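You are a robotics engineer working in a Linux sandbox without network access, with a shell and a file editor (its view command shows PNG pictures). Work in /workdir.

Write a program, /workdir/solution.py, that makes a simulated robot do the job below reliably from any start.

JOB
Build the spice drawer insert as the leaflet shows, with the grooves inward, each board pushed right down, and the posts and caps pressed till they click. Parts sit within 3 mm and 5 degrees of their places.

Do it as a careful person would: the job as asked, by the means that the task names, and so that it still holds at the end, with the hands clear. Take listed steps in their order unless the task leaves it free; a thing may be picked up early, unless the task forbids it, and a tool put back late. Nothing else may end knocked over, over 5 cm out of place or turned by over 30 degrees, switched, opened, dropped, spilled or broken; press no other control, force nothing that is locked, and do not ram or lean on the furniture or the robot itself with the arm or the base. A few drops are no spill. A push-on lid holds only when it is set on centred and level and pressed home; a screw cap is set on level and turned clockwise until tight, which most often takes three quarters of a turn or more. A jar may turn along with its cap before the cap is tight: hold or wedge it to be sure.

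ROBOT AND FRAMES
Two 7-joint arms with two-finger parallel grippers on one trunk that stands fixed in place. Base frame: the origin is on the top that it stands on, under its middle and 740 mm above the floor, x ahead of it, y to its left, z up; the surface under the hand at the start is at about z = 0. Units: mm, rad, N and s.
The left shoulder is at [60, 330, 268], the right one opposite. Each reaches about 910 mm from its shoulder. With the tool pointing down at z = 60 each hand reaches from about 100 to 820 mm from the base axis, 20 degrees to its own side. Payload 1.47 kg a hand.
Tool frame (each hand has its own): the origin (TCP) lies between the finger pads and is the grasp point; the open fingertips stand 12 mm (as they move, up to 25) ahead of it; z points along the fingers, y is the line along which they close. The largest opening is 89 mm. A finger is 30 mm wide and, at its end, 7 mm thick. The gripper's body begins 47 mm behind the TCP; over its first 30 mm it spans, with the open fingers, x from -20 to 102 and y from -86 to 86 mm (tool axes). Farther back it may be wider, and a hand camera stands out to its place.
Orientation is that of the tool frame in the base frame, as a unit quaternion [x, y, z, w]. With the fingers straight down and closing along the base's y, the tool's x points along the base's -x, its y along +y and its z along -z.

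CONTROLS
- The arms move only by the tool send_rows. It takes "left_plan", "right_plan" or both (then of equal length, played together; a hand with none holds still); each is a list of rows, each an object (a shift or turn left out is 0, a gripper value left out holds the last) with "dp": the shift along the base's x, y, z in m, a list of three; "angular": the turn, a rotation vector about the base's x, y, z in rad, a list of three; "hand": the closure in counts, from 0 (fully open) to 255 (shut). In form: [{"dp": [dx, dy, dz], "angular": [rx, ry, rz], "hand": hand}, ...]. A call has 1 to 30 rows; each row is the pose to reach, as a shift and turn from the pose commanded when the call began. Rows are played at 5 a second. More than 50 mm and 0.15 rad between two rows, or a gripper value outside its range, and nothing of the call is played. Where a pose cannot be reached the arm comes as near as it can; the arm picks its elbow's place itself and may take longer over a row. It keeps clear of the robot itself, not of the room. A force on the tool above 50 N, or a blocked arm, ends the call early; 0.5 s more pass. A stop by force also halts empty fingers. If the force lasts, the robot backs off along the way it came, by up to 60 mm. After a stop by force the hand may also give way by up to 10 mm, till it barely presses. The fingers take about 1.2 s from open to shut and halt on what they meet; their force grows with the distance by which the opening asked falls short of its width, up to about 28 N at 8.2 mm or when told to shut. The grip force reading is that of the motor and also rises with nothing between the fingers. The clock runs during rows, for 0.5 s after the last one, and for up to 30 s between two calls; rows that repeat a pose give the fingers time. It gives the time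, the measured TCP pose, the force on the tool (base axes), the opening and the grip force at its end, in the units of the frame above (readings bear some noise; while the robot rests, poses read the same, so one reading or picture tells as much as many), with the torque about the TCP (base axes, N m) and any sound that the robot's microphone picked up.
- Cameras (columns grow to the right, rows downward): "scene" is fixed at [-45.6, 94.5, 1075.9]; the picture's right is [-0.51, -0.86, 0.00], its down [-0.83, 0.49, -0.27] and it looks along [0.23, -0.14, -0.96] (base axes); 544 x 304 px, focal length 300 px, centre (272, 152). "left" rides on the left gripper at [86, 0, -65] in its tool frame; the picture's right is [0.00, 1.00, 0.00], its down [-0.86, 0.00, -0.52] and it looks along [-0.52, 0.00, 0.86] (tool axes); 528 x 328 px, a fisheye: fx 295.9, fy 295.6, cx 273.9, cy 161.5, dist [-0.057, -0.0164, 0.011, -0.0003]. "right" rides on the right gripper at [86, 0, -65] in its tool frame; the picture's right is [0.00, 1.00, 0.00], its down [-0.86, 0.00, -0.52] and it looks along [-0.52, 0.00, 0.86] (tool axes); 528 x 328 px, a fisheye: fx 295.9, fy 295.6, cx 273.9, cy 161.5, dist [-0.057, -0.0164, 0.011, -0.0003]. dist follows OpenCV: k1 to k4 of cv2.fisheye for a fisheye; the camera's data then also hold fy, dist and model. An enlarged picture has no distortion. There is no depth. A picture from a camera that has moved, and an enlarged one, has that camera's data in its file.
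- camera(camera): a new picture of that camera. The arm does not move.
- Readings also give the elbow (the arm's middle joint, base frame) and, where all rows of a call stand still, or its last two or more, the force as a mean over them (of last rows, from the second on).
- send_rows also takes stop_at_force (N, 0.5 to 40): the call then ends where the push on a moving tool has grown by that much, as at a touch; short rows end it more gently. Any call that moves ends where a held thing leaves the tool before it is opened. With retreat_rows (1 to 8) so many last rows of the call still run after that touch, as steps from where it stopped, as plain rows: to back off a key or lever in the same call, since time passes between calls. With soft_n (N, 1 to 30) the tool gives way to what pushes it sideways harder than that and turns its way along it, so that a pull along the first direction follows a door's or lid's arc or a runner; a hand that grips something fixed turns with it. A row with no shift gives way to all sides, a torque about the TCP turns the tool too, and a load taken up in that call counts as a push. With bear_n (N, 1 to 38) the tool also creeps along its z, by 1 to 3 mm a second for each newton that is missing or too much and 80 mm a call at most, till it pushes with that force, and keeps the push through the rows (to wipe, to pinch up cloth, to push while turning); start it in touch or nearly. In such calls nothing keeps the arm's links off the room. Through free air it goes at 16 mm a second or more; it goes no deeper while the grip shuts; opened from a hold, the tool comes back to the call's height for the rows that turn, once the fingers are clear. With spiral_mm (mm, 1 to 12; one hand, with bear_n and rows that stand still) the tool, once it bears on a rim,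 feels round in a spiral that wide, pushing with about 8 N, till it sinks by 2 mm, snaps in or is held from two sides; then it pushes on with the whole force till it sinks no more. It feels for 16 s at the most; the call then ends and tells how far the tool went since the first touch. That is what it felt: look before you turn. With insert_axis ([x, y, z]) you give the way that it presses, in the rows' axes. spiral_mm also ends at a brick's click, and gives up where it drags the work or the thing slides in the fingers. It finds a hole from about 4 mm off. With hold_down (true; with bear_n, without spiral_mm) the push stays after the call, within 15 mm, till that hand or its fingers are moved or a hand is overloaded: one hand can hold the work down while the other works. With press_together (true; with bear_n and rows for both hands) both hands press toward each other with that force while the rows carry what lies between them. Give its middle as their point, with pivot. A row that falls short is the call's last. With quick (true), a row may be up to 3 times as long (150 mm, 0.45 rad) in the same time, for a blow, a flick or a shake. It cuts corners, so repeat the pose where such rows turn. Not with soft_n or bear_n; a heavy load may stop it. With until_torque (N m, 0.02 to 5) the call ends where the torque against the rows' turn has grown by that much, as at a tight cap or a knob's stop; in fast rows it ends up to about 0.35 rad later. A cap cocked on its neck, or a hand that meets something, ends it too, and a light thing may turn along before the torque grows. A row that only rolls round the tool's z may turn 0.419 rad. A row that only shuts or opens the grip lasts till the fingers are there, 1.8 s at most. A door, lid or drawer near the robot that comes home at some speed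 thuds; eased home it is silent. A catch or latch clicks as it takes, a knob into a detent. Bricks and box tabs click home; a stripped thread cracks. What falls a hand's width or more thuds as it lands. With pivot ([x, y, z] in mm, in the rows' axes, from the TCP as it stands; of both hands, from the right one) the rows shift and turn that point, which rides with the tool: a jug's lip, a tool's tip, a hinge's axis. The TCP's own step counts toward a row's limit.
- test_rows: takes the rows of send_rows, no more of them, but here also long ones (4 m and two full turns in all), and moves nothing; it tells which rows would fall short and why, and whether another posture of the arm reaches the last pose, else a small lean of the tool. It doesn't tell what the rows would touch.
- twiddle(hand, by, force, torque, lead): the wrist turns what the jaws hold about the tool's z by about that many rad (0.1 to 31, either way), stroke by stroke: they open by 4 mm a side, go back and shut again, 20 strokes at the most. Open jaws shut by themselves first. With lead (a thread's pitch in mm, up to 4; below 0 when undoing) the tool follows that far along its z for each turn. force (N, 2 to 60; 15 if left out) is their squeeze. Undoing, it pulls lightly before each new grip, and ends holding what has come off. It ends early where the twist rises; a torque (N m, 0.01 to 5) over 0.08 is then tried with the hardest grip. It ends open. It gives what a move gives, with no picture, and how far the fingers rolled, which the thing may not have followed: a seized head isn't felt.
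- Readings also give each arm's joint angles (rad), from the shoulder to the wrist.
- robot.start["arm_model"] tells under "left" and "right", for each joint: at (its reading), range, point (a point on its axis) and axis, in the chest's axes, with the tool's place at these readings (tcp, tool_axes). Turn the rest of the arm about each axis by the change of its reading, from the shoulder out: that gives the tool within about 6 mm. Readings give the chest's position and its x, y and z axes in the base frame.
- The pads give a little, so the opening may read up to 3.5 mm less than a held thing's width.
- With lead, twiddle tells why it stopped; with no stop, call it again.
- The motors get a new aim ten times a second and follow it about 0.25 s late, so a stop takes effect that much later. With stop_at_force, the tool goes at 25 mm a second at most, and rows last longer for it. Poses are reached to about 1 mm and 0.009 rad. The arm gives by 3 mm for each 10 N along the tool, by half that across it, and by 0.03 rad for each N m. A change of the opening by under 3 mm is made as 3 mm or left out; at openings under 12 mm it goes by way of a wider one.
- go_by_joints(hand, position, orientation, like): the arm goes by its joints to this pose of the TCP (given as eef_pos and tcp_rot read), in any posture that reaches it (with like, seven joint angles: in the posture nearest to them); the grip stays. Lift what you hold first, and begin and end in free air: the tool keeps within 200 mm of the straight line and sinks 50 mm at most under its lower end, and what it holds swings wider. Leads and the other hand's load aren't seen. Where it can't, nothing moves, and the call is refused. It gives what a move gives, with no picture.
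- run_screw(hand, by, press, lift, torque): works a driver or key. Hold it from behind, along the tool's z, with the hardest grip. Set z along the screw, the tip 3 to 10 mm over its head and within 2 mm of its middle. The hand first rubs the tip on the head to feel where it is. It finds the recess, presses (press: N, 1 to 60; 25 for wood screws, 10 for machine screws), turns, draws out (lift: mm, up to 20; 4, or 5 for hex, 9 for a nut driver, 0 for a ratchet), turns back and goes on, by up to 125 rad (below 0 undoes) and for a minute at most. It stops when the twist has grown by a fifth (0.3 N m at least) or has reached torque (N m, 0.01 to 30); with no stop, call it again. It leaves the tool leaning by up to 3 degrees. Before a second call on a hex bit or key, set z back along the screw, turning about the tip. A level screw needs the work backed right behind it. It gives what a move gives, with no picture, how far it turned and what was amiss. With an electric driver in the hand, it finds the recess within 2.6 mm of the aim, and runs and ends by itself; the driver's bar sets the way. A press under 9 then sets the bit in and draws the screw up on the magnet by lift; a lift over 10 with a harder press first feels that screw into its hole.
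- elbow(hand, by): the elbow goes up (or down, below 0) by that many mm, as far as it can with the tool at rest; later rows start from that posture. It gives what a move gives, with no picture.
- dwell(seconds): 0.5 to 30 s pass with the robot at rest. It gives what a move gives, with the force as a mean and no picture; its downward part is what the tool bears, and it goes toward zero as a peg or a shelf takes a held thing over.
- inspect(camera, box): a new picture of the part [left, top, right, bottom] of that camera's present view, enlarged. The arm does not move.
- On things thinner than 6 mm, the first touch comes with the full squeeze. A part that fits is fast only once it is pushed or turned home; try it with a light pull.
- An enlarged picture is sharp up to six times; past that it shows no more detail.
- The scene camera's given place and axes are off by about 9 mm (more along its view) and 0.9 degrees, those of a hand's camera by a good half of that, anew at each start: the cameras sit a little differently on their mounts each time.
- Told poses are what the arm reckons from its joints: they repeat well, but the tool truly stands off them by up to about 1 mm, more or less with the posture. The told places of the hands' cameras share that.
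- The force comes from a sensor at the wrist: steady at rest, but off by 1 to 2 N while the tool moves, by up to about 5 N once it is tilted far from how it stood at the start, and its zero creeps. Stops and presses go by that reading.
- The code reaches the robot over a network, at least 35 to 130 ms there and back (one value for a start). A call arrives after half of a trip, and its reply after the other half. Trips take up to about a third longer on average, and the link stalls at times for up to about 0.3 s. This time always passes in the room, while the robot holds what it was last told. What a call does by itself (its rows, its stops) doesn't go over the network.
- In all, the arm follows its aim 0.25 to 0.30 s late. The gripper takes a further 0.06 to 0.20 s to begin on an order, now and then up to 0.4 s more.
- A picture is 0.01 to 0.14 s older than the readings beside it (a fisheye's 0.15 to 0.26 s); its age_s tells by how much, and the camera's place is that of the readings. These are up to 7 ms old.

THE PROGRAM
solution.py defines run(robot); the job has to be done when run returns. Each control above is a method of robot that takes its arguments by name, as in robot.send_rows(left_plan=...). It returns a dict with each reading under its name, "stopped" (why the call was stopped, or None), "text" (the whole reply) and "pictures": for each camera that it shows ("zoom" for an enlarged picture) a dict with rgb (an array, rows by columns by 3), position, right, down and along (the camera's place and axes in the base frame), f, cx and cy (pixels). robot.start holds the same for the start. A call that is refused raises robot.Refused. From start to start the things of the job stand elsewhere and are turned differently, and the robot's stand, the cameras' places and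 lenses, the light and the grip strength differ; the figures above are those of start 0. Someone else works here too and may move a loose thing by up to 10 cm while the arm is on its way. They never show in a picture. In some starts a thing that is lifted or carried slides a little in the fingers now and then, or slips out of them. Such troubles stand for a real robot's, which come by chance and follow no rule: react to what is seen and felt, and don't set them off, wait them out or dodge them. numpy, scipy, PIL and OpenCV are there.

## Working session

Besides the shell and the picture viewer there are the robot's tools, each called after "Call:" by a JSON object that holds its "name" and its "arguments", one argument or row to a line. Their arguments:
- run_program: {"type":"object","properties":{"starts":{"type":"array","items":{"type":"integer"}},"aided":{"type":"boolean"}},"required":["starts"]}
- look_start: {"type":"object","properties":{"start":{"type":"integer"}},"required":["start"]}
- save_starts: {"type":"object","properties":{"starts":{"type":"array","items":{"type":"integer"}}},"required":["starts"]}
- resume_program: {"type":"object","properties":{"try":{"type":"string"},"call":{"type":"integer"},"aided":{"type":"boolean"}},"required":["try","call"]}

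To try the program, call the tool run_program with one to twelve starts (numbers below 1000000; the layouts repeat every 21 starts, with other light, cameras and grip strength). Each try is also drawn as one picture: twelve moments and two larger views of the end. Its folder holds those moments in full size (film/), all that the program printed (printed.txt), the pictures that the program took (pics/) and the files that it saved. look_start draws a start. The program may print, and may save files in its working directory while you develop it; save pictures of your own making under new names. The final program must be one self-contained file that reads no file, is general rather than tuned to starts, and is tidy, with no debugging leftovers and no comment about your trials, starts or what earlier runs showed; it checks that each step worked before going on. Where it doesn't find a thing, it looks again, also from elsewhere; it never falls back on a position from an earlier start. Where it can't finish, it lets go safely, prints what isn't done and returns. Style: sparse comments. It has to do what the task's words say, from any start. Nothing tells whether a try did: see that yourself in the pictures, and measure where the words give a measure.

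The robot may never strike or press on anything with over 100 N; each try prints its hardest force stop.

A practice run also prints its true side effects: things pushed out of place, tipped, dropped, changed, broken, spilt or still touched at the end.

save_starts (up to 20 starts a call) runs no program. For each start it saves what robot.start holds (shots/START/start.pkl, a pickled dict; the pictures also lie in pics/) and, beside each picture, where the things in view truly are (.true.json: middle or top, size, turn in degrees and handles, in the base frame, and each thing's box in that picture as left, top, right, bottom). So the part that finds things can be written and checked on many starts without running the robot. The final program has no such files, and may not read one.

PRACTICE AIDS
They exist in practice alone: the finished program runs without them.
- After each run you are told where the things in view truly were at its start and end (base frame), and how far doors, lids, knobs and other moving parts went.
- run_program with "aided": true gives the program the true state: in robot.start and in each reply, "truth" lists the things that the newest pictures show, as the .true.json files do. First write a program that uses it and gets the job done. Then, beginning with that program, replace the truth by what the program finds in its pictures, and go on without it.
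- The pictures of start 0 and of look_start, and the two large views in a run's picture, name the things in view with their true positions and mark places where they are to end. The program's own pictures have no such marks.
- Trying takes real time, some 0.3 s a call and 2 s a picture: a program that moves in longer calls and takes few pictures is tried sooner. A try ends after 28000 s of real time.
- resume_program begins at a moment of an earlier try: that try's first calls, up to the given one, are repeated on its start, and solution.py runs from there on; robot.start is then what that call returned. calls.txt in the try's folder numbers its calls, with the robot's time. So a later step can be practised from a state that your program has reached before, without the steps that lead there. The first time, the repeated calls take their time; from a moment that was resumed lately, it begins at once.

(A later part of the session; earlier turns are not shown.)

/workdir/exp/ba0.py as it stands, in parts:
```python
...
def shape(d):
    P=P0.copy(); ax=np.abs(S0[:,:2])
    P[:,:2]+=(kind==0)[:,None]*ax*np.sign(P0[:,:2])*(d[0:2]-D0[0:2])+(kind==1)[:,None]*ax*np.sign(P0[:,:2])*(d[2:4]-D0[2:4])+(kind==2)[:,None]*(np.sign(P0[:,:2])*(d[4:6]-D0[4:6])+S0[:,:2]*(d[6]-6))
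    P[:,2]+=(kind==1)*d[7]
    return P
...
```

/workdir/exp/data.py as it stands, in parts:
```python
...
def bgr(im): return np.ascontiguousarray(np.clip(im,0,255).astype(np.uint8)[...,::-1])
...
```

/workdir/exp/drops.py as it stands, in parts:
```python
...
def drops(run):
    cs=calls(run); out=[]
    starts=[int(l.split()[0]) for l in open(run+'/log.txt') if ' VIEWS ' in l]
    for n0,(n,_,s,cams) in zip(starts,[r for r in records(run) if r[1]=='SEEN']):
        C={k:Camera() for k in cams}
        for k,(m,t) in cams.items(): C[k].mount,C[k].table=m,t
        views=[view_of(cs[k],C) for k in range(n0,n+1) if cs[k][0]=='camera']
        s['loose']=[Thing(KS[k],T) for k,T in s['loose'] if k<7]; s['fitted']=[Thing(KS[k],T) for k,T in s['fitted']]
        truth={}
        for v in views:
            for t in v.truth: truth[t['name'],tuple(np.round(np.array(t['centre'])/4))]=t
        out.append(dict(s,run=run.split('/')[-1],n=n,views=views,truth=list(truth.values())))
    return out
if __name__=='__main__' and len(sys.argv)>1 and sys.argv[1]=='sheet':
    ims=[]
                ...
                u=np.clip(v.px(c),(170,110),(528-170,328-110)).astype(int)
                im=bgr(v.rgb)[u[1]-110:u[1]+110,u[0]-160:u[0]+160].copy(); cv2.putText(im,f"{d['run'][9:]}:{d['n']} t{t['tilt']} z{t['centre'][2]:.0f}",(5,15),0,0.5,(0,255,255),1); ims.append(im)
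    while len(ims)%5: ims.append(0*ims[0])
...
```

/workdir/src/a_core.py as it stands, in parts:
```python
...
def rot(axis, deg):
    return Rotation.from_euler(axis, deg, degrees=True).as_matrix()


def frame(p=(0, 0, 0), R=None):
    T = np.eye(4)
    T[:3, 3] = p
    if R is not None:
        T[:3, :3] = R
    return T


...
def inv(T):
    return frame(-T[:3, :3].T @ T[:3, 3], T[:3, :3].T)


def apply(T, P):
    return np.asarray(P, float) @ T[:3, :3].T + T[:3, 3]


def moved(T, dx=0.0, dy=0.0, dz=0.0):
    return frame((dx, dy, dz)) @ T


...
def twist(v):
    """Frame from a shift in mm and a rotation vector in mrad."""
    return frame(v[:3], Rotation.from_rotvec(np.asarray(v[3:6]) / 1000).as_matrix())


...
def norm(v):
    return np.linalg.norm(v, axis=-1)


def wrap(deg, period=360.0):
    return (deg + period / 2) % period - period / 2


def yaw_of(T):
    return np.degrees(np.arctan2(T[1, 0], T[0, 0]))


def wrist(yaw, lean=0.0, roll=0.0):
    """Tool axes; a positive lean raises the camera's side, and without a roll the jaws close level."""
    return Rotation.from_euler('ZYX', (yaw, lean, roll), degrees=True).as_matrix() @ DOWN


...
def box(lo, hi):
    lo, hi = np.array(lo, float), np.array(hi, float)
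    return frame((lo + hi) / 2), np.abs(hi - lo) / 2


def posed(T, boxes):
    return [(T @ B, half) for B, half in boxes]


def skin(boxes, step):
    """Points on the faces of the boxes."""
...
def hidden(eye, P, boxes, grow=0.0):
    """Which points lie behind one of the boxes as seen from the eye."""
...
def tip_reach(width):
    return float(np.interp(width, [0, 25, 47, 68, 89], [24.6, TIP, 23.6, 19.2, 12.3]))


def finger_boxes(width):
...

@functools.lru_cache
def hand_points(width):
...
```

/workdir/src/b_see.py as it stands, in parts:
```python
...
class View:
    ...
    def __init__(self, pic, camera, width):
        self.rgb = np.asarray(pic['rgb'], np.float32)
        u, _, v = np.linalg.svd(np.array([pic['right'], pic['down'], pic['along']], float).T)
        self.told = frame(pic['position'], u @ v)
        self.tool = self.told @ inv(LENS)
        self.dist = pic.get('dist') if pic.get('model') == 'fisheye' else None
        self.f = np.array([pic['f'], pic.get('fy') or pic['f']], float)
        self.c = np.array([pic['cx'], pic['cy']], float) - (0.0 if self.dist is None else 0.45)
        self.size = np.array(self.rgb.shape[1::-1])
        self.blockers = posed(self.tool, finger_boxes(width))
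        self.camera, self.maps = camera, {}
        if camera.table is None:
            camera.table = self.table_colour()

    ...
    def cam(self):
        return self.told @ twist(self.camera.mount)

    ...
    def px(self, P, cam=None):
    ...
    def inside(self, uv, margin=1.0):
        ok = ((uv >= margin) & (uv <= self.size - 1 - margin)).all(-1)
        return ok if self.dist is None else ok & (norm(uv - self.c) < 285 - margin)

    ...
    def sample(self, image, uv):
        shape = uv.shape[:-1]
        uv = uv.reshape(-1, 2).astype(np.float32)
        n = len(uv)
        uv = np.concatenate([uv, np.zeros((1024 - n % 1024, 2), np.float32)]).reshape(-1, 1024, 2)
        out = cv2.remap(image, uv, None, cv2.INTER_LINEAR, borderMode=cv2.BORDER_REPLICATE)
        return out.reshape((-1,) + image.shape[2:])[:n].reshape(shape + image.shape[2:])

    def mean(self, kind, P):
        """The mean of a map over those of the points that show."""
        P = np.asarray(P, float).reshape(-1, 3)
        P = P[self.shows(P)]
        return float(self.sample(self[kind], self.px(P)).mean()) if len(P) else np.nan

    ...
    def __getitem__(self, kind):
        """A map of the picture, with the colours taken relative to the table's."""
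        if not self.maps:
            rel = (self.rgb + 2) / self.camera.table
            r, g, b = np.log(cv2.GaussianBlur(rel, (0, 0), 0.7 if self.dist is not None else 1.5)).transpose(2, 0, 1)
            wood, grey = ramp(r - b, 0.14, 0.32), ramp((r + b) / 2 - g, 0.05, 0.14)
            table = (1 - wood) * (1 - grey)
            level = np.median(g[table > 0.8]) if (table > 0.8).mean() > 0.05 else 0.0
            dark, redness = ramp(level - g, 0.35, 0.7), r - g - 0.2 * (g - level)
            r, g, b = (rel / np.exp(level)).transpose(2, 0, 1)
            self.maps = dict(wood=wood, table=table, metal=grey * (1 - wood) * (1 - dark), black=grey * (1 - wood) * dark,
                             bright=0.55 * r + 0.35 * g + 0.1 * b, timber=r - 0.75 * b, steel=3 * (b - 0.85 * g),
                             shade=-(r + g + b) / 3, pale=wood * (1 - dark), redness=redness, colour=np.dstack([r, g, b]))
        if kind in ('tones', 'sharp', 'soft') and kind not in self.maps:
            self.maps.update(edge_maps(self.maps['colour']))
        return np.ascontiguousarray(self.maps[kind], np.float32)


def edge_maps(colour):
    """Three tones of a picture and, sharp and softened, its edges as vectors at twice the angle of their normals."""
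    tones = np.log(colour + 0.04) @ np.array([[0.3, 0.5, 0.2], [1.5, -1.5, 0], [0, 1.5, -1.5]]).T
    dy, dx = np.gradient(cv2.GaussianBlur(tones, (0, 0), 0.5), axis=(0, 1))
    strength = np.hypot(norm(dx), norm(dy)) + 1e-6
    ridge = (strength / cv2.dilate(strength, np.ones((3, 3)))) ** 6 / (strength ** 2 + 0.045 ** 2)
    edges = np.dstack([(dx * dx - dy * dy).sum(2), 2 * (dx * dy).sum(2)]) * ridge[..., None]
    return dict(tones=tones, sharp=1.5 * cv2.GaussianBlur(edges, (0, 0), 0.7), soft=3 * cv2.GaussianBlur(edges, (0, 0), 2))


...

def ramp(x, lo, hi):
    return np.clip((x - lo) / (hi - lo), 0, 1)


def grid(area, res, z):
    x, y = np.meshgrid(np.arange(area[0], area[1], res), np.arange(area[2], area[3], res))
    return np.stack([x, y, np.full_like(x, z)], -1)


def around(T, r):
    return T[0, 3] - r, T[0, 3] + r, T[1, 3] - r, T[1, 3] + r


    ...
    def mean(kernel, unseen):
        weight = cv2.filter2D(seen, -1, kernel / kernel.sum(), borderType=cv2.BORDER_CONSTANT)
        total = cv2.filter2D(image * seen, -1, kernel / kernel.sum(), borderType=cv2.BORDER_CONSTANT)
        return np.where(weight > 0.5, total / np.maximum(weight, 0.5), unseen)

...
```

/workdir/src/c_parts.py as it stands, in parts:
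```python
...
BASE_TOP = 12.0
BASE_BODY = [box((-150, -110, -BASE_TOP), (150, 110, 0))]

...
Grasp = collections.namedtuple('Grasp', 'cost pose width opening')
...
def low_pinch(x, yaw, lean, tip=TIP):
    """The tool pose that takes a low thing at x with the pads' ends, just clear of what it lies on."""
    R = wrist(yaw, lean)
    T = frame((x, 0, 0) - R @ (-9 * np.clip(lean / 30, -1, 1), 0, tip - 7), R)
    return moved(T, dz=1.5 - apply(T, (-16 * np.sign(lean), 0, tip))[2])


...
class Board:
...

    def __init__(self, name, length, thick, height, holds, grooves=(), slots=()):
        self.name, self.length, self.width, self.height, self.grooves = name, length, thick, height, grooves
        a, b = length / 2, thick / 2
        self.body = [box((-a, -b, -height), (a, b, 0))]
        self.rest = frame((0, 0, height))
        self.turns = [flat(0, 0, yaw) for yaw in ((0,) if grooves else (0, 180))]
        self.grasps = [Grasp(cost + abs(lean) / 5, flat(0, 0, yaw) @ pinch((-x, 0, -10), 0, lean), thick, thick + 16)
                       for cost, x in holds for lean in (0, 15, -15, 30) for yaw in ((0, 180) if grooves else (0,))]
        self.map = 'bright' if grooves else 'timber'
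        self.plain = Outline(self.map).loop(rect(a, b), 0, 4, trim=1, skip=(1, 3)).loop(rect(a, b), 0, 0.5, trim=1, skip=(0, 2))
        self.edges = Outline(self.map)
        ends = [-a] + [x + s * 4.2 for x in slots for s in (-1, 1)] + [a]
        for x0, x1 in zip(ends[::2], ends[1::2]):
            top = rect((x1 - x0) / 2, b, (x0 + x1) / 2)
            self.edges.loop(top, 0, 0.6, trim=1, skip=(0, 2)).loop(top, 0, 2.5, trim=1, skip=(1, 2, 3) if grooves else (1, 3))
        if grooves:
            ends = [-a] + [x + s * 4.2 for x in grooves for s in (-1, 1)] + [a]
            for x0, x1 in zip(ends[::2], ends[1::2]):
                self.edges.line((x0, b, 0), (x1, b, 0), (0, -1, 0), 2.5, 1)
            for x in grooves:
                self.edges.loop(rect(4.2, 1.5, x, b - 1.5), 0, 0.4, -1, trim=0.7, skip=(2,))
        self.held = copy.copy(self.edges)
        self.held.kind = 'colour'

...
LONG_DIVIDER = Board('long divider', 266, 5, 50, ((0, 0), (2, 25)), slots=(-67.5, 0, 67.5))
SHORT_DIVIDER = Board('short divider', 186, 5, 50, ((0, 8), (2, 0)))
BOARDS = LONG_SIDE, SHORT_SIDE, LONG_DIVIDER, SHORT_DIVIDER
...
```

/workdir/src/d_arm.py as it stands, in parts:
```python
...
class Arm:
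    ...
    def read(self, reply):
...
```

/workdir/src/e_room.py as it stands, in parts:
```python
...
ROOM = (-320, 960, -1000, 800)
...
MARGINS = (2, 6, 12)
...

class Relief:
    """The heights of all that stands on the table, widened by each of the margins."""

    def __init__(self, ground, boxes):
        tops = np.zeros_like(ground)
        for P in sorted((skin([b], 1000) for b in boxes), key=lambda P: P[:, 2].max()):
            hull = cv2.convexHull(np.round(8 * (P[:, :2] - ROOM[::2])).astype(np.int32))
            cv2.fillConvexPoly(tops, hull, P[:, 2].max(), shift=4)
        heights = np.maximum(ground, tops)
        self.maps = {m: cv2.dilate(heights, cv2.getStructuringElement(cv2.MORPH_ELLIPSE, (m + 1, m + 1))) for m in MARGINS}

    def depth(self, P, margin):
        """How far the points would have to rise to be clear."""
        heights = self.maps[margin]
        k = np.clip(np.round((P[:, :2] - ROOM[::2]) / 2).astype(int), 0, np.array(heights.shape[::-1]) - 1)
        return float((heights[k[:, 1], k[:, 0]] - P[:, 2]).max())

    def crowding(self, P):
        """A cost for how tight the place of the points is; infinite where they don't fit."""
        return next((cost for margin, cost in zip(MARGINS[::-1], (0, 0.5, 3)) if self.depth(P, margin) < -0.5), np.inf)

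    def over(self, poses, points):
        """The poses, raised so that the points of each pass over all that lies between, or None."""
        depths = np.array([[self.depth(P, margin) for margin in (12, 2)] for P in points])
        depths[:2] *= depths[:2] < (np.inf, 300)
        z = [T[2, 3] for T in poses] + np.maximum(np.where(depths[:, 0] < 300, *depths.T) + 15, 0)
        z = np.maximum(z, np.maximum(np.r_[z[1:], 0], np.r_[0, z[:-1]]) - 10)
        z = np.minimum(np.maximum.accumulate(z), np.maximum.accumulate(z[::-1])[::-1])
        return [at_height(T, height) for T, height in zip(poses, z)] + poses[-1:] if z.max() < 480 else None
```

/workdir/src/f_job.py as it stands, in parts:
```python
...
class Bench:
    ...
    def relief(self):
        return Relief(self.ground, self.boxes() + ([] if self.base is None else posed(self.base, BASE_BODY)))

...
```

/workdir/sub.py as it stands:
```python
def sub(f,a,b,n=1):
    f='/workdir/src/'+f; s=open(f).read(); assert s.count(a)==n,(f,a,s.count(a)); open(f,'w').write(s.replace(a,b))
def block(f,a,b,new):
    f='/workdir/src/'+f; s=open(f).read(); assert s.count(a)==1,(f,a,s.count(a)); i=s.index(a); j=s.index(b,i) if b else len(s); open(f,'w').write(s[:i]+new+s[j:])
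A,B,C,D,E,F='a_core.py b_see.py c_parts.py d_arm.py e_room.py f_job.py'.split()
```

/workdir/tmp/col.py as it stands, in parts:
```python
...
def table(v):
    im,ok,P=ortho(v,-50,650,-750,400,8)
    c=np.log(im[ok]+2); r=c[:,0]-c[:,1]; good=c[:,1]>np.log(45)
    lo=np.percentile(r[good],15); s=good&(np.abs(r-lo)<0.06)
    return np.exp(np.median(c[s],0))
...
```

View /workdir/tmp/s.png

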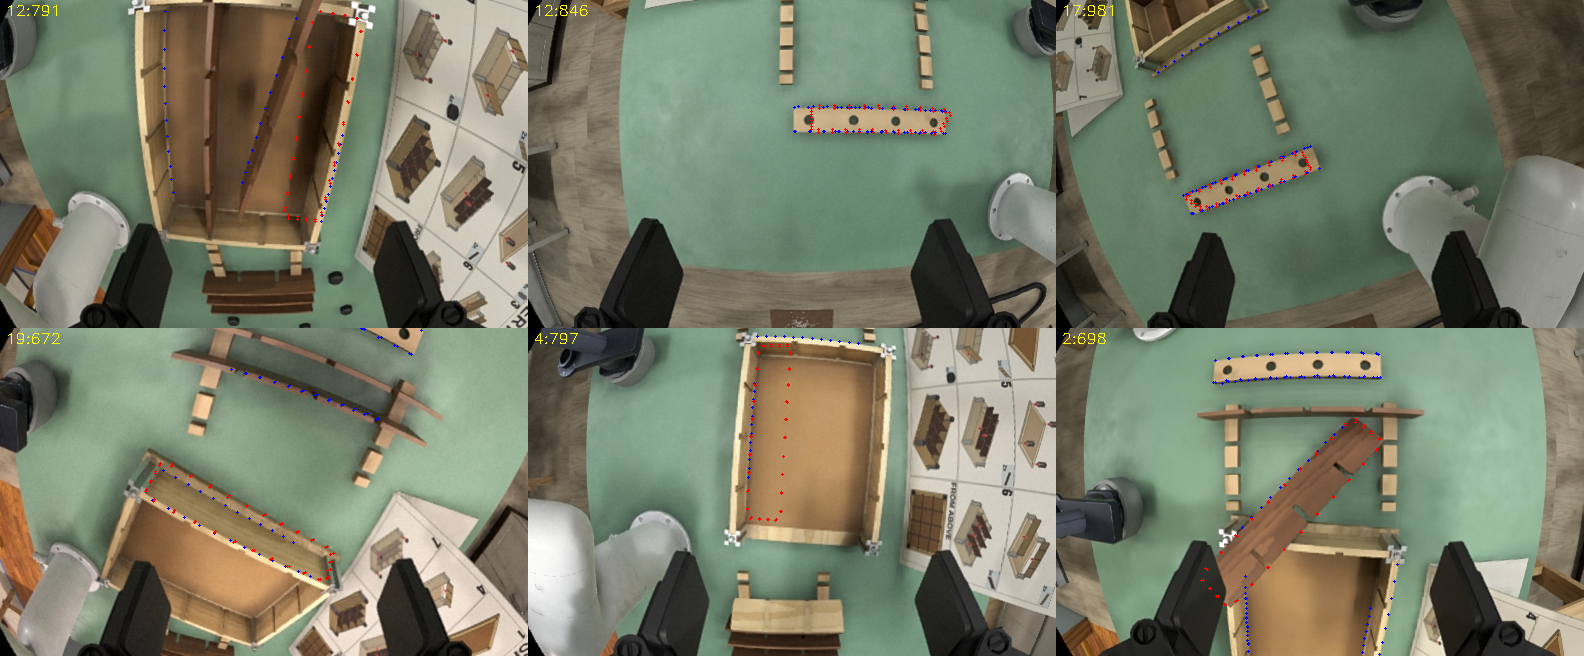

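```bash
cd /workdir && cat > src/c_stray.py <<'E'
# ---------------------------------------------------------------- boards that have fallen

def box_edges(half, counts):
    """Points along a box's edges, the edges' directions, and the signs of the two faces that meet there."""
    rows = []
    for (axis, count), s, t in itertools.product(enumerate(counts), (1, -1), (1, -1)):
        along, signs = np.eye(3)[axis], np.insert((s, t), axis, 0)
        rows += [((signs + along * ((2 * k + 1) / count - 1)) * half, along, signs) for k in range(count)]
    return np.array(rows).transpose(1, 0, 2)


class Traces:
    """The edges in a view that belong to none of the known boxes, as vectors at twice the angle of their normals."""

    def __init__(self, view, known):
        self.view, self.known = view, known + view.blockers
        P = np.concatenate([apply(T, box_edges(half, (1.5 * half).astype(int))[0]) for T, half in self.known])
        uv = view.px(P[~hidden(view.eye, P, self.known, -1)])
        self.free = np.ones(view.rgb.shape[:2], np.float32)
        self.free[tuple(uv[view.inside(uv)].round().astype(int).T[::-1])] = 0
        self.free = cv2.erode(self.free, np.ones((4, 4)))
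        self.tones = np.log(view['colour'] + 0.04) @ np.array([[0.3, 0.5, 0.2], [1.5, -1.5, 0], [0, 1.5, -1.5]]).T
        dy, dx = np.gradient(cv2.GaussianBlur(self.tones, (0, 0), 0.5), axis=(0, 1))
        strength = np.hypot(norm(dx), norm(dy)) + 1e-6
        ridge = self.free * (strength / cv2.dilate(strength, np.ones((3, 3)))) ** 6 / (strength ** 2 + 0.045 ** 2)
        edges = np.dstack([ridge * (dx * dx - dy * dy).sum(2), ridge * 2 * (dx * dy).sum(2), self.free]).astype(np.float32)
        self.maps = {sharp: cv2.GaussianBlur(edges, (0, 0), blur) * np.float32((gain, gain, 1))
                     for sharp, blur, gain in ((True, 0.7, 2), (False, 2, 4))}

    def support(self, P, along, sharp=False):
        """How well edges at the points that run that way fit, and how much each point counts."""
        uv = self.view.px(P)
        t = self.view.px(P + along) - uv
        u, v = np.moveaxis(t / (norm(t)[..., None] + 1e-9), -1, 0)
        a, b, free = np.moveaxis(self.view.sample(self.maps[sharp], uv), -1, 0)
        shown = self.view.inside(uv, 3)
        return shown * np.clip(a * (v * v - u * u) - 2 * b * u * v, -0.5, 1), shown * (0.4 + 0.6 * free)

    def segments(self):
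        """Long straight edges of wood, as the pairs of points where their ends' rays meet the table."""
        view, found = self.view, []
        P = grid(around(frame(view.eye - view.cam[:3, 2] * view.eye[2] / min(view.cam[2, 2], -0.5)), 250), 1.0, 0.0)
        uv = view.px(P)
        wanted = cv2.dilate(view.sample(view['wood'], uv), np.ones((7, 7))) * view.sample(self.free, uv) * view.inside(uv, 4)
        tones = view.sample(self.tones, uv)
        for tone in (60 * tones[..., 0] + 170, 100 * tones[..., 2] + 90):
            lines = cv2.createLineSegmentDetector(scale=0.6).detect(np.clip(tone, 0, 255).astype(np.uint8))[0]
            for a, b in np.reshape([] if lines is None else lines, (-1, 2, 2)):
                u, v = np.linspace(a, b, 12).clip(0, len(P) - 1).astype(int).T
                if norm(b - a) > 40 and wanted[v, u].mean() > 0.55:
                    found.append(P[0, 0] + np.c_[[a, b], (0, 0)])
        return found


def spot_edges(traces, relief):
    """Straight edges in space that the views agree on and that stand clear of the relief, the best first."""
    heights, share, found = np.arange(2, 125, 5.0), np.linspace(0.05, 0.95, 8)[:, None], []
    for trace in traces:
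        eye = trace.view.eye
        for ends in trace.segments():
            a, b = (end + np.outer(heights / eye[2], eye - end) for end in ends)
            i, j = np.nonzero(np.abs(np.subtract.outer(heights, heights)) < 0.5 * norm(ends[1] - ends[0]))
            step = (b[j] - a[i])[:, None]
            P = a[i, None] + share * step
            fits, weights = sum(np.array(other.support(P, step / 100)).sum(2) * (other is not trace) for other in traces)
            scores = fits / (weights + 6)
            k = scores.argmax()
            if scores[k] > 0.3 and (relief.depths(P[k], 2) < 0).mean() > 0.4:
                found.append((scores[k] * norm(step[k, 0]) ** 0.5, a[i[k]], b[j[k]]))
    edges = []
    for _, a, b in sorted(found, key=lambda f: -f[0]):
        if not any(norm(np.cross([a - c, b - c], d - c)).max() < 4 * norm(d - c) for c, d in edges):
            edges.append((a, b))
    return edges


def lengthwise(middle, x):
    """The frame that has its x that way and its y level."""
    x = x / norm(x)
    y = np.cross((0, 0, 1), x) / norm(x[:2])
    return frame(middle, np.c_[x, y, np.cross(x, y)])


class Slab:
    """The shape of a board about its middle, by which it is found in any attitude."""

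    def __init__(self, board):
        self.board, self.half = board, board.body[0][1]
        self.P, self.along, self.signs = box_edges(self.half, (10, 0, 4))
        self.face = grid((-0.9, 0.91, -0.7, 0.71), 0.45, 0.0)[..., (0, 2, 1)].reshape(-1, 3) * self.half

    def rate(self, traces, poses, sharp=False):
        """How well the views show the board at each of the poses; all but the first only count as near that one."""
        R, p = np.swapaxes(poses[:, :3, :3], 1, 2), poses[:, None, :3, 3]
        P, along, face = self.P @ R + p, self.along @ R, self.face @ R + p
        total, weight = np.zeros((2, *P.shape[:2]))
        for trace in traces:
            view, (fits, counts) = trace.view, trace.support(P, along, sharp)
            shown = (((view.eye - p) @ poses[:, :3, :3] - self.P) * self.signs).max(2) > 0
            if sharp:
                shown &= ~hidden(view.eye, P[0], trace.known, -2)
            uv = view.px(face)
            bare = (view.sample(view['table'], uv) * view.inside(uv)).mean(1, keepdims=True)
            total, weight = total + shown * (fits - 2 * bare * counts), weight + shown * counts
        rims = [self.signs[:, axis] == s for axis in (2, 0) for s in (1, -1)]
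        return np.dot((0.3, 0.3, 0.2, 0.2), [total[:, k].sum(1) / (weight[:, k].sum(1) + k.sum() / 3) for k in rims])

    def refine(self, traces, T, spread=(3, 3, 3, 100, 25, 25)):
        """The best rating near the pose, and where it is."""
        random = np.random.default_rng(0)
        for k in range(10):
            line = lengthwise(T[:3, 3], T[:3, 0])
            steps = random.normal(size=(100, 6)) * spread * 0.75 ** k * (np.arange(100) > 0)[:, None]
            scores = self.rate(traces, np.array([line @ twist(v) for v in steps]) @ inv(line) @ T, k > 2)
            T = line @ twist(steps[scores.argsort()[-5:]].mean(0)) @ inv(line) @ T
        return self.rate(traces, T[None], True)[0], T

    def guess(self, traces, a, b):
        """The best rating and pose of the board with one of its long edges on the line from a to b."""
        line, play = lengthwise((a + b) / 2, b - a), max(self.half[0] - norm(b - a) / 2, 0) + 8
        poses = np.array([line @ frame(R=rot('x', roll)) @ frame(self.half * (0, side, -1)) for roll in range(-135, 136, 9) for side in (1, -1)])
        poses = np.concatenate([frame(line[:3, 0] * shift) @ poses for shift in np.arange(-play, play + 1, 4)])
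        traces = sorted(traces, key=lambda trace: norm(trace.view.px(line[:3, 3]) - trace.view.c))[:7]
        scores = self.rate(traces, poses) - (poses[:, 2, 3] - np.abs(poses[:, 2, :3]) @ self.half < -5)
        return scores.max(), poses[scores.argmax()], traces

    def right_way_up(self, traces, T):
        """The pose, or the one turned over, that has the slots where the views show them."""
        def score(Q):
            P = np.array([(x + dx, y, self.board.slotted * z) for x in self.board.slots for dx in (3.5, -3.5)
                          for y in (2.5, -2.5) for z in (6, 12, 18, 23)])
            return sum(trace.support(apply(Q, P), Q[:3, 2])[0].clip(0) @ (P[:, 1] * apply(inv(Q), trace.view.eye)[1] > 0) for trace in traces)

        log('slots', [round(float(score(Q)), 1) for Q in (T, T @ frame(R=rot('x', 180)))] if self.board.slots else '')
        return max((T, T @ frame(R=rot('x', 180))), key=score if self.board.slots else lambda Q: Q[2, 2])

    def spot(self, traces, edges):
        """The rating and the pose of the board that shows best on any of the edges."""
        found = [(0, np.eye(4))]
        for _, T, close in sorted((self.guess(traces, *edge) for edge in edges[:16]), key=lambda g: -g[0])[:5]:
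            rating, T = self.refine(close, T)
            redness = np.nanmedian([trace.view.mean('redness', apply(T, self.face)) for trace in close] + [0.37])
            if (redness < 0.37) == bool(self.board.grooves) and inside(apply(T, 0.8 * self.face), close[0].known).mean() < 0.2:
                found.append((rating, T, close))
        log('spot', self.board.name, len(edges), [round(float(f[0]), 2) for f in found[1:]])
        rating, T, *close = max(found, key=lambda f: f[0])
        if rating < 0.25:
            return rating, None
        rating, T = max((rating, T), self.refine(*close, T, (2, 1.5, 1.5, 50, 12, 12)), key=lambda f: f[0])
        return rating, self.right_way_up(*close, T) @ inv(self.board.body[0][0])


class Fallen:
    """A board as it has come to lie: steep, and then taken by its faces, or flat, and then taken by its long edges."""
    hands, turns = dict(left=0, right=1), [np.eye(4)]

    def __init__(self, board, T):
        self.board, self.name, self.body, self.width, self.grasps = board, 'fallen ' + board.name, board.body, board.width, []
        middle, half = board.body[0]
        line = inv(T) @ lengthwise(apply(T, middle[:3, 3]), T[:3, 0])
        _, y, z = apply(inv(line), skin(board.body, 2)).T
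        self.steep = abs(line[2, 2]) > 0.7
        for cost, tips in ((0, z.max() - 23), (2, z.max() - 16), (5, z.max() - 11)) if self.steep else ((0, z.min() + 2.5),):
            span = y[z > tips]
            for x, yaw, lean, room in itertools.product(np.linspace(-1, 1, 9), (0, 180), (0, 15, -15, 30), (16, 9)):
                opening = np.ptp(span) + room
                tool = low_pinch(x * (half[0] - 14), yaw, lean, tip_reach(opening))
                tool = inv(T) @ T @ line @ moved(tool, 0, (span.max() + span.min()) / 2, tips - 1.5)
                self.grasps.append(Grasp(cost + abs(x) + abs(lean) / 6 + 16 / room, tool, np.ptp(span), opening))

    def measure(self, view, T, known):
        rating, Q = Slab(self.board).refine([Traces(view, known)], T @ self.body[0][0], (2, 3, 0, 0, 0, 15))
        log('measure', round(rating, 2), inv(T @ self.body[0][0])[:3] @ Q[:, 3])
        return Q @ inv(self.body[0][0]) if rating > 0.12 else None


E
sed -i 's/tool = inv(T) @ T @ line @ moved/tool = line @ moved/' src/c_stray.py
python - <<'E'
from sub import *
import re
s=open('src/b_see.py').read()
i=s.index("        if kind in ('tones'"); j=s.index("        return np.ascontiguousarray(self.maps")
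s=s[:i]+s[j:]
i=s.index("def edge_maps"); j=s.index("def ramp(")
s=s[:i]+s[j:]
open('src/b_see.py','w').write(s)
# hand boxes
block(A,'@functools.lru_cache','RING =','''def hand_boxes(width):
    """The fingers, the gripper, its camera and the wrist."""
    return finger_boxes(width) + [box((-30, -56, -62), (30, 56, -35)), box((-41, -56, -152), (41, 56, -60)),
                                  box((-60, -25, -118), (-30, 25, -73)), box((38, -30, -125), (116, 30, -62)),
                                  box((60, -30, -62), (104, 30, -44)), box((-46, -46, -292), (46, 46, -150))]


@functools.lru_cache
def hand_points(width):
    boxes = hand_boxes(width)
    return np.r_[skin(boxes[:8], 7), skin(boxes[8:-1], 10), skin(boxes[-1:], 16)]


''')
# boards know their slots
sub(C,"grooves=(), slots=()):\n        self.name, self.length, self.width, self.height, self.grooves = name, length, thick, height, grooves\n",
"grooves=(), slots=(), slotted=1):\n        self.name, self.length, self.width, self.height = name, length, thick, height\n        self.grooves, self.slots, self.slotted = grooves, slots, slotted\n")
sub(C,"[x + s * 4.2 for x in slots for s in (-1, 1)]","[x + s * 4.2 for x in slots for s in (-1, 1) if slotted > 0]")
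sub(C,"((0, 8), (2, 0)))","((0, 8), (2, 0)), slots=(-31.7, 31.7), slotted=-1)")
sub(C,"BASE_BODY = [box((-150, -110, -BASE_TOP), (150, 110, 0))]","BASE_BODY = [box((-150, -110, -BASE_TOP), (150, 110, 0)), box((-128, -88, -1), (128, 88, 0))]")
# relief: tilted boxes
block(E,"        tops = np.zeros_like(ground)","        self.maps =","""        heights = ground.copy()
        for T, half in boxes:
            for P in [skin([(T, half)], 1000)] if np.abs(T[2, :3]).max() > 0.999 else slices(T, half):
                top = np.zeros_like(ground)
                hull = cv2.convexHull(np.round(8 * (P[:, :2] - ROOM[::2])).astype(np.int32))
""")
block(E,"class Relief:","    def crowding",'''class Relief:
    """The heights of all that stands on the table, widened by each of the margins."""

    def __init__(self, ground, boxes):
        tops, level = np.zeros_like(ground), [np.abs(T[2, :3]).max() > 0.999 for T, _ in boxes]
        for P in sorted((skin([b], 1000) for b in itertools.compress(boxes, level)), key=lambda P: P[:, 2].max()):
            hull = cv2.convexHull(np.round(8 * (P[:, :2] - ROOM[::2])).astype(np.int32))
            cv2.fillConvexPoly(tops, hull, P[:, 2].max(), shift=4)
        for P in (skin([b], 1.4) for b, is_level in zip(boxes, level) if not is_level):
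            np.maximum.at(tops, self.cells(P, tops), P[:, 2])
        heights = np.maximum(ground, tops)
        self.maps = {m: cv2.dilate(heights, cv2.getStructuringElement(cv2.MORPH_ELLIPSE, (m + 1, m + 1))) for m in MARGINS}

    @staticmethod
    def cells(P, heights):
        return tuple(np.clip(np.round((P[:, 1::-1] - ROOM[2::-2]) / 2).astype(int), 0, np.array(heights.shape) - 1).T)

    def depths(self, P, margin):
        """How far each point would have to rise to be clear."""
        return self.maps[margin][self.cells(P, self.maps[margin])] - P[:, 2]

    def depth(self, P, margin):
        return float(self.depths(P, margin).max())

''')
E
cat > tmp/f1.py <<'E'
src=open('/workdir/exp/drops.py').read().split("if __name__")[0]; exec(src)
BY={b.name:b for b in BOARDS}
L=[]
def log(*a,**k): L.append(a[-1])
for run in sorted(sum((glob.glob('runs/'+g) for g in sys.argv[1].split(',')),[])):
    prev=[]
    for d in drops(run):
        if len(sys.argv)>2 and str(d['n']) not in sys.argv[2].split(','): continue
        name=[l.split('VIEWS ')[1].strip() for l in open(run+'/log.txt') if ' VIEWS ' in l and int(l.split()[0])<d['n']][-1]
        kind=BY[name]; t0=time.time(); L.clear()
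        known=posed(d['base'],BASE_BODY)+[b for t in d['fitted'] for b in posed(d['base']@t.pose,t.kind.body)]+[b for t in d['loose'] for b in posed(t.pose,t.kind.body)]+prev
        tr=[Traces(v,known) for v in d['views']]
        E=spot_edges(tr,Relief(d['ground'],known)); t1=time.time()
        s,T=Slab(kind).spot(tr,E)
        if T is None: print(d['run'][9:],d['n'],name,'NONE',L,flush=True); continue
        T=T@kind.body[0][0]
        t=min((t for t in d['truth'] if t['name']==name),key=lambda t:norm(T[:3,3]-t['centre']),default=None)
        tilt=np.degrees(np.arccos(T[2,2]))
        print(d['run'][9:],d['n'],name,len(E),'s %.2f'%s,L,(T[:3,3]-t['centre']).round(1),'yaw %.0f'%wrap(yaw_of(T)-t['yaw'],180),'tilt %.0f/%d z%d'%(tilt,t['tilt'],t['centre'][2]),'%.0f+%.0fs'%(t1-t0,time.time()-t1),flush=True)
        prev.append((T,Slab(kind).half))
        v=min(d['views'],key=lambda v:norm(v.px(T[:3,3])-(270,130))); im=bgr(v.rgb)
        for a,b in E[:16]:
            for u in v.px(np.linspace(a,b,12)): cv2.circle(im,tuple(u.astype(int)),1,(255,0,0),-1)
        for u in v.px(apply(T,Slab(kind).P)): cv2.circle(im,tuple(u.round().astype(int)),1,(0,0,255),-1)
        cv2.putText(im,f"{d['run'][9:]}:{d['n']}",(5,15),0,0.5,(0,255,255),1); cv2.imwrite(f"tmp/fb_{d['run'][9:]}_{d['n']}.png",im)
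E
cat > f1.sh <<'E'
export OMP_NUM_THREADS=1 OPENBLAS_NUM_THREADS=1; cd /workdir
(python -W ignore tmp/f1.py 033_start1,033_start2,033_start3,033_start4,033_start6,033_start8 > tmp/o1 & python -W ignore tmp/f1.py 033_start9,033_start1? > tmp/o2; wait) 2>&1 | tail; cat tmp/o1 tmp/o2 | sed -E 's/ +/ /g; s/divider/div/; s/0\././g'
E
bash f1.sh
```

```text
1 645 short side 19 s .65 [[.64, .64, .64, .65, .64], ''] [-1.8 -1. .5] yaw 0 tilt 90/90 z45 3+4s
1 714 short side 22 s .53 [[.53, .43, .19], ''] [-1.9 -.2 .7] yaw 0 tilt 1/0 z28 3+4s
1 784 long div 17 s .56 [[.56, .55, .55, .54, .18], [15.5, 36.0]] [-1.1 -.6 -1.6] yaw 0 tilt 33/34 z36 3+7s
2 698 long div 26 s .44 [[.4, .42, .44, .44, .44], [62.3, 3.6]] [ .8 -1.1 -.5] yaw -0 tilt 75/76 z52 3+6s
2 769 long div 38 s .53 [[.49, .52, .52, .46], [59.9, 46.5]] [ 1. -1.4 -.6] yaw -0 tilt 6/6 z33 3+6s
2 834 short div 28 s .69 [[.68, .69, .22, .25, .2], [.0, 48.6]] [-.6 .1 -1.5] yaw 0 tilt 89/90 z17 2+5s
3 602 long side 23 s .60 [[.6, .58, .58, .59, .6], ''] [ .3 -1.2 . ] yaw 0 tilt 89/90 z16 3+6s
3 667 short side NONE [[]]
3 722 short side NONE [[]]
4 727 short side 20 s .39 [[.39], ''] [ .5 -3.4 -6.7] yaw -0 tilt 58/41 z33 3+4s
4 797 long div 43 s .54 [[.54, .54, -.13, .41], [47.6, 45.3]] [-.4 .4 .4] yaw -0 tilt 0/0 z25 3+6s
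4 863 long div 14 s .62 [[.61, .61, .6, .51, .61], [6.4, .6]] [ .1 .3 -.4] yaw -0 tilt 88/90 z17 2+6s
6 1063 short div 7 s .77 [[.76, .77, .31, .29], [52.6, .1]] [ .6 -.3 -1.5] yaw -0 tilt 90/90 z17 2+2s
8 651 long side 26 s .55 [[.53, .55, .55, .54, .53], ''] [ .1 .9 -.3] yaw 0 tilt 89/90 z16 3+6s
8 716 short side 11 s .53 [[.53, .53, .53, .53], ''] [ 1. 1.3 -.6] yaw 0 tilt 89/90 z24 2+3s
8 787 short side 20 s .52 [[.51, .52, .52, .44], ''] [ 1.2 .8 -.7] yaw -0 tilt 0/0 z28 3+4s
11 582 short side 35 s .55 [[.55, .55, .55, .23], ''] [ .7 .5 -.3] yaw -0 tilt 1/0 z28 3+4s
11 648 long div 25 s .57 [[.56, .57, .56, .56], [57.7, .0]] [-1. .2 -1.2] yaw -0 tilt 90/90 z70 3+7s
11 714 long div 36 s .58 [[.58, .58, .58, .58, .58], [.5, 57.7]] [-.7 .2 -.3] yaw -0 tilt 67/68 z22 4+6s
12 791 long div 30 s .51 [[.5, .5, .5, .5, .49], [32.4, 25.8]] [ 1.3 .9 -.4] yaw 0 tilt 15/14 z68 3+7s
12 846 short div NONE [[.21, .2]]
12 903 short div NONE [[.21, .18, .21, .12]]
17 926 short div 25 s .47 [[.47, .47, .46, .41, .27], [18.6, 9.9]] [ .7 -1.4 -.3] yaw -0 tilt 2/2 z89 3+4s
17 981 short div NONE [[.2, .19]]
18 1055 short div 16 s .62 [[.62, .61, .28, .25, .19], [4.5, 35.1]] [-1.2 -1. -.5] yaw 0 tilt 0/0 z25 3+5s
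19 672 long div 29 s .53 [[.53, .4, .45, .04], [52.6, 49.4]] [-.6 -.1 .6] yaw 0 tilt 0/0 z25 3+6s
19 738 long div 29 s .57 [[.57, .57, .51, .43, .22], [33.7, 3.1]] [-.7 -.2 -.3] yaw 1 tilt 0/0 z25 2+6s
19 803 short div 12 s .43 [[.43, .43, .43, .41, .38], [31.6, 1.2]] [ .7 -.4 -.1] yaw -0 tilt 104/105 z47 2+4s
9 574 long side NONE [[]]
9 639 short side 44 s .60 [[.6, .6, .6], ''] [-.3 -2.4 .3] yaw 1 tilt 86/93 z51 3+3s
9 710 short side 39 s .49 [[.49, .49, .49], ''] [ . -1.3 .3] yaw 0 tilt 0/0 z28 3+3s
```

```bash
cd /workdir && python - <<'E'
from sub import *
S='c_stray.py'
block(S,"    def right_way_up","class Fallen",'''    def slots(self, traces, T):
        """How well the views that face the board show its slots."""
        P, total = np.array([(x + dx, 0, self.board.slotted * z) for x in self.board.slots for dx in (3, -3) for z in (7, 12, 17, 22)]), 0
        for trace in traces:
            eye = apply(inv(T), trace.view.eye)
            fits = trace.support(apply(T, P + (0, np.sign(eye[1]) * self.half[1], 0)), T[:3, 2])[0]
            total += fits.clip(0).sum() * ramp(abs(eye[1]) / norm(eye), 0.25, 0.5)
        return total

    def spot(self, traces, edges):
        """The rating and the pose of the board that shows best on any of the edges."""
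        guesses = sorted((self.guess(traces, *edge) for edge in edges[:16]), key=lambda guess: -guess[0])
        found = [(*self.refine(close, T), close) for _, T, close in guesses[:5]]
        found = [(rating, T, close) for rating, T, close in found if inside(apply(T, 0.8 * self.face), close[0].known).mean() < 0.2]
        log('spot', self.board.name, len(edges), [round(float(f[0]), 2) for f in found])
        if not found:
            return 0, None
        _, T, close = max(found, key=lambda f: f[0])
        rating, T = self.refine(close, T, (2, 1.5, 1.5, 50, 12, 12))
        log('slots', [round(float(self.slots(traces, Q)), 1) for Q in (T, T @ frame(R=rot('x', 180)))] if self.board.slots else '')
        T = max((T, T @ frame(R=rot('x', 180))), key=lambda Q: 3 * Q[2, 2] + (self.slots(traces, Q) if self.board.slots else 0))
        return rating, T @ inv(self.board.body[0][0])


''')
E
sed -i 's/if T is None: print/if s<0.3: print/' tmp/f1.py; bash f1.sh | cut -c1-110
```

```text
1 645 short side 19 s .64 [[.64, .64, .64, .65, .64], ''] [-1.7 -.9 .4] yaw 0 tilt 90/90 z45 3+4s
1 714 short side 23 s .53 [[.53, .43, .23, .19], ''] [-1.9 -.2 .7] yaw 0 tilt 1/0 z28 3+4s
1 784 long div 17 s .56 [[.56, .55, .55, .54, .18], [.7, 28.4]] [-1.1 -.6 -1.6] yaw 0 tilt 33/34 z36 3+6s
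2 698 long div 26 s .44 [[.4, .42, .44, .44, .44], [74.1, 1.7]] [ .8 -1.1 -.5] yaw -0 tilt 75/76 z52 2+6s
2 769 long div 38 s .53 [[.49, .52, .52, .26, .46], [26.2, .7]] [ 1. -1.4 -.6] yaw -0 tilt 6/6 z33 3+6s
2 834 short div 28 s .69 [[.68, .69, .22, .25, .2], [.0, 61.1]] [-.6 .1 -1.5] yaw 0 tilt 89/90 z17 3+5s
3 602 long side 23 s .60 [[.6, .58, .58, .59, .6], ''] [ .3 -1.2 . ] yaw 0 tilt 89/90 z16 3+6s
3 667 short side 23 s .54 [[.53, .53, .5, .5, .51], ''] [ .1 -.8 -1. ] yaw -0 tilt 18/18 z35 3+4s
3 722 short side NONE [[.22, .19, .14, .2, .18], '']
4 727 short side 20 s .39 [[.39, .17, .24, .18], ''] [ .5 -3.4 -6.7] yaw -0 tilt 58/41 z33 3+4s
4 797 long div 43 s .54 [[.54, .54, -.13, .41, -.21], [9.4, .0]] [-.5 .4 .4] yaw -0 tilt 0/0 z25 3+6s
4 863 long div 14 s .62 [[.61, .61, .6, .51, .62], [79.0, .8]] [ .1 .3 -.5] yaw -0 tilt 88/90 z17 2+6s
6 1063 short div 7 s .77 [[.76, .77, .31, .29, -.3], [73.8, .2]] [ .6 -.3 -1.5] yaw -0 tilt 90/90 z17 2+2s
8 651 long side 26 s .55 [[.53, .55, .55, .54, .53], ''] [ .1 .8 -.4] yaw 0 tilt 89/90 z16 3+6s
8 716 short side 11 s .53 [[.53, .53, .53, .53, .18], ''] [ 1. 1.3 -.6] yaw 0 tilt 89/90 z24 2+3s
8 787 short side 20 s .52 [[.51, .52, .52, .44, .22], ''] [ 1.1 .8 -.8] yaw -0 tilt 0/0 z28 3+4s
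11 582 short side 35 s .55 [[.55, .55, .55, .23, .18], ''] [ .7 .5 -.3] yaw -0 tilt 1/0 z28 3+3s
11 648 long div 25 s .57 [[.56, .57, .56, .56], [66.6, .0]] [-1. .2 -1.2] yaw -0 tilt 90/90 z70 3+7s
11 714 long div 36 s .58 [[.58, .58, .58, .58, .58], [.6, 65.7]] [-.7 .2 -.3] yaw -0 tilt 67/68 z22 3+6s
12 791 long div 30 s .51 [[.5, .5, .5, .5, .49], [13.7, 1.2]] [ 1.3 .9 -.4] yaw 0 tilt 15/14 z68 3+6s
12 846 short div NONE [[.21, .2, .18, .19, .11], [2.7, 3.1]]
12 903 short div 5 s .30 [[.21, .18, .21, .12, .3], [.7, .3]] [ 7.8 639.4 7. ] yaw -0 tilt 37/0 z25 3+2s
17 926 short div 25 s .47 [[.47, .47, .46, .41, .27], [11.1, .5]] [ .7 -1.4 -.3] yaw -0 tilt 2/2 z89 3+4s
17 981 short div NONE [[.2, .26, .13, .19, .12], [4.3, 1.7]]
18 1055 short div 16 s .62 [[.62, .61, .28, .25, .19], [11.3, .8]] [-1.2 -1. -.5] yaw 0 tilt 0/0 z25 3+5s
19 672 long div 29 s .53 [[.53, .4, .26, .45, .04], [11.4, .7]] [-.6 -.1 .6] yaw 0 tilt 0/0 z25 2+6s
19 738 long div 29 s .57 [[.57, .57, .51, .43, .22], [13.3, 4.8]] [-.7 -.2 -.3] yaw 1 tilt 0/0 z25 2+6s
19 803 short div 12 s .43 [[.43, .43, .43, .41, .38], [37.4, 1.3]] [ .7 -.4 -.1] yaw -0 tilt 104/105 z47 2+4s
9 574 long side 31 s .49 [[.49, .48, .47, .48, .21], ''] [-.4 -2.6 -2.2] yaw 0 tilt 1/0 z28 3+5s
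9 639 short side 29 s .60 [[.6, .6, .6, .59, .24], ''] [-.3 -2.4 .3] yaw 1 tilt 86/93 z51 3+4s
9 710 short side 27 s .49 [[.49, .49, .49, .49, .43], ''] [-. -1.3 .7] yaw 0 tilt 1/0 z28 3+3s
```

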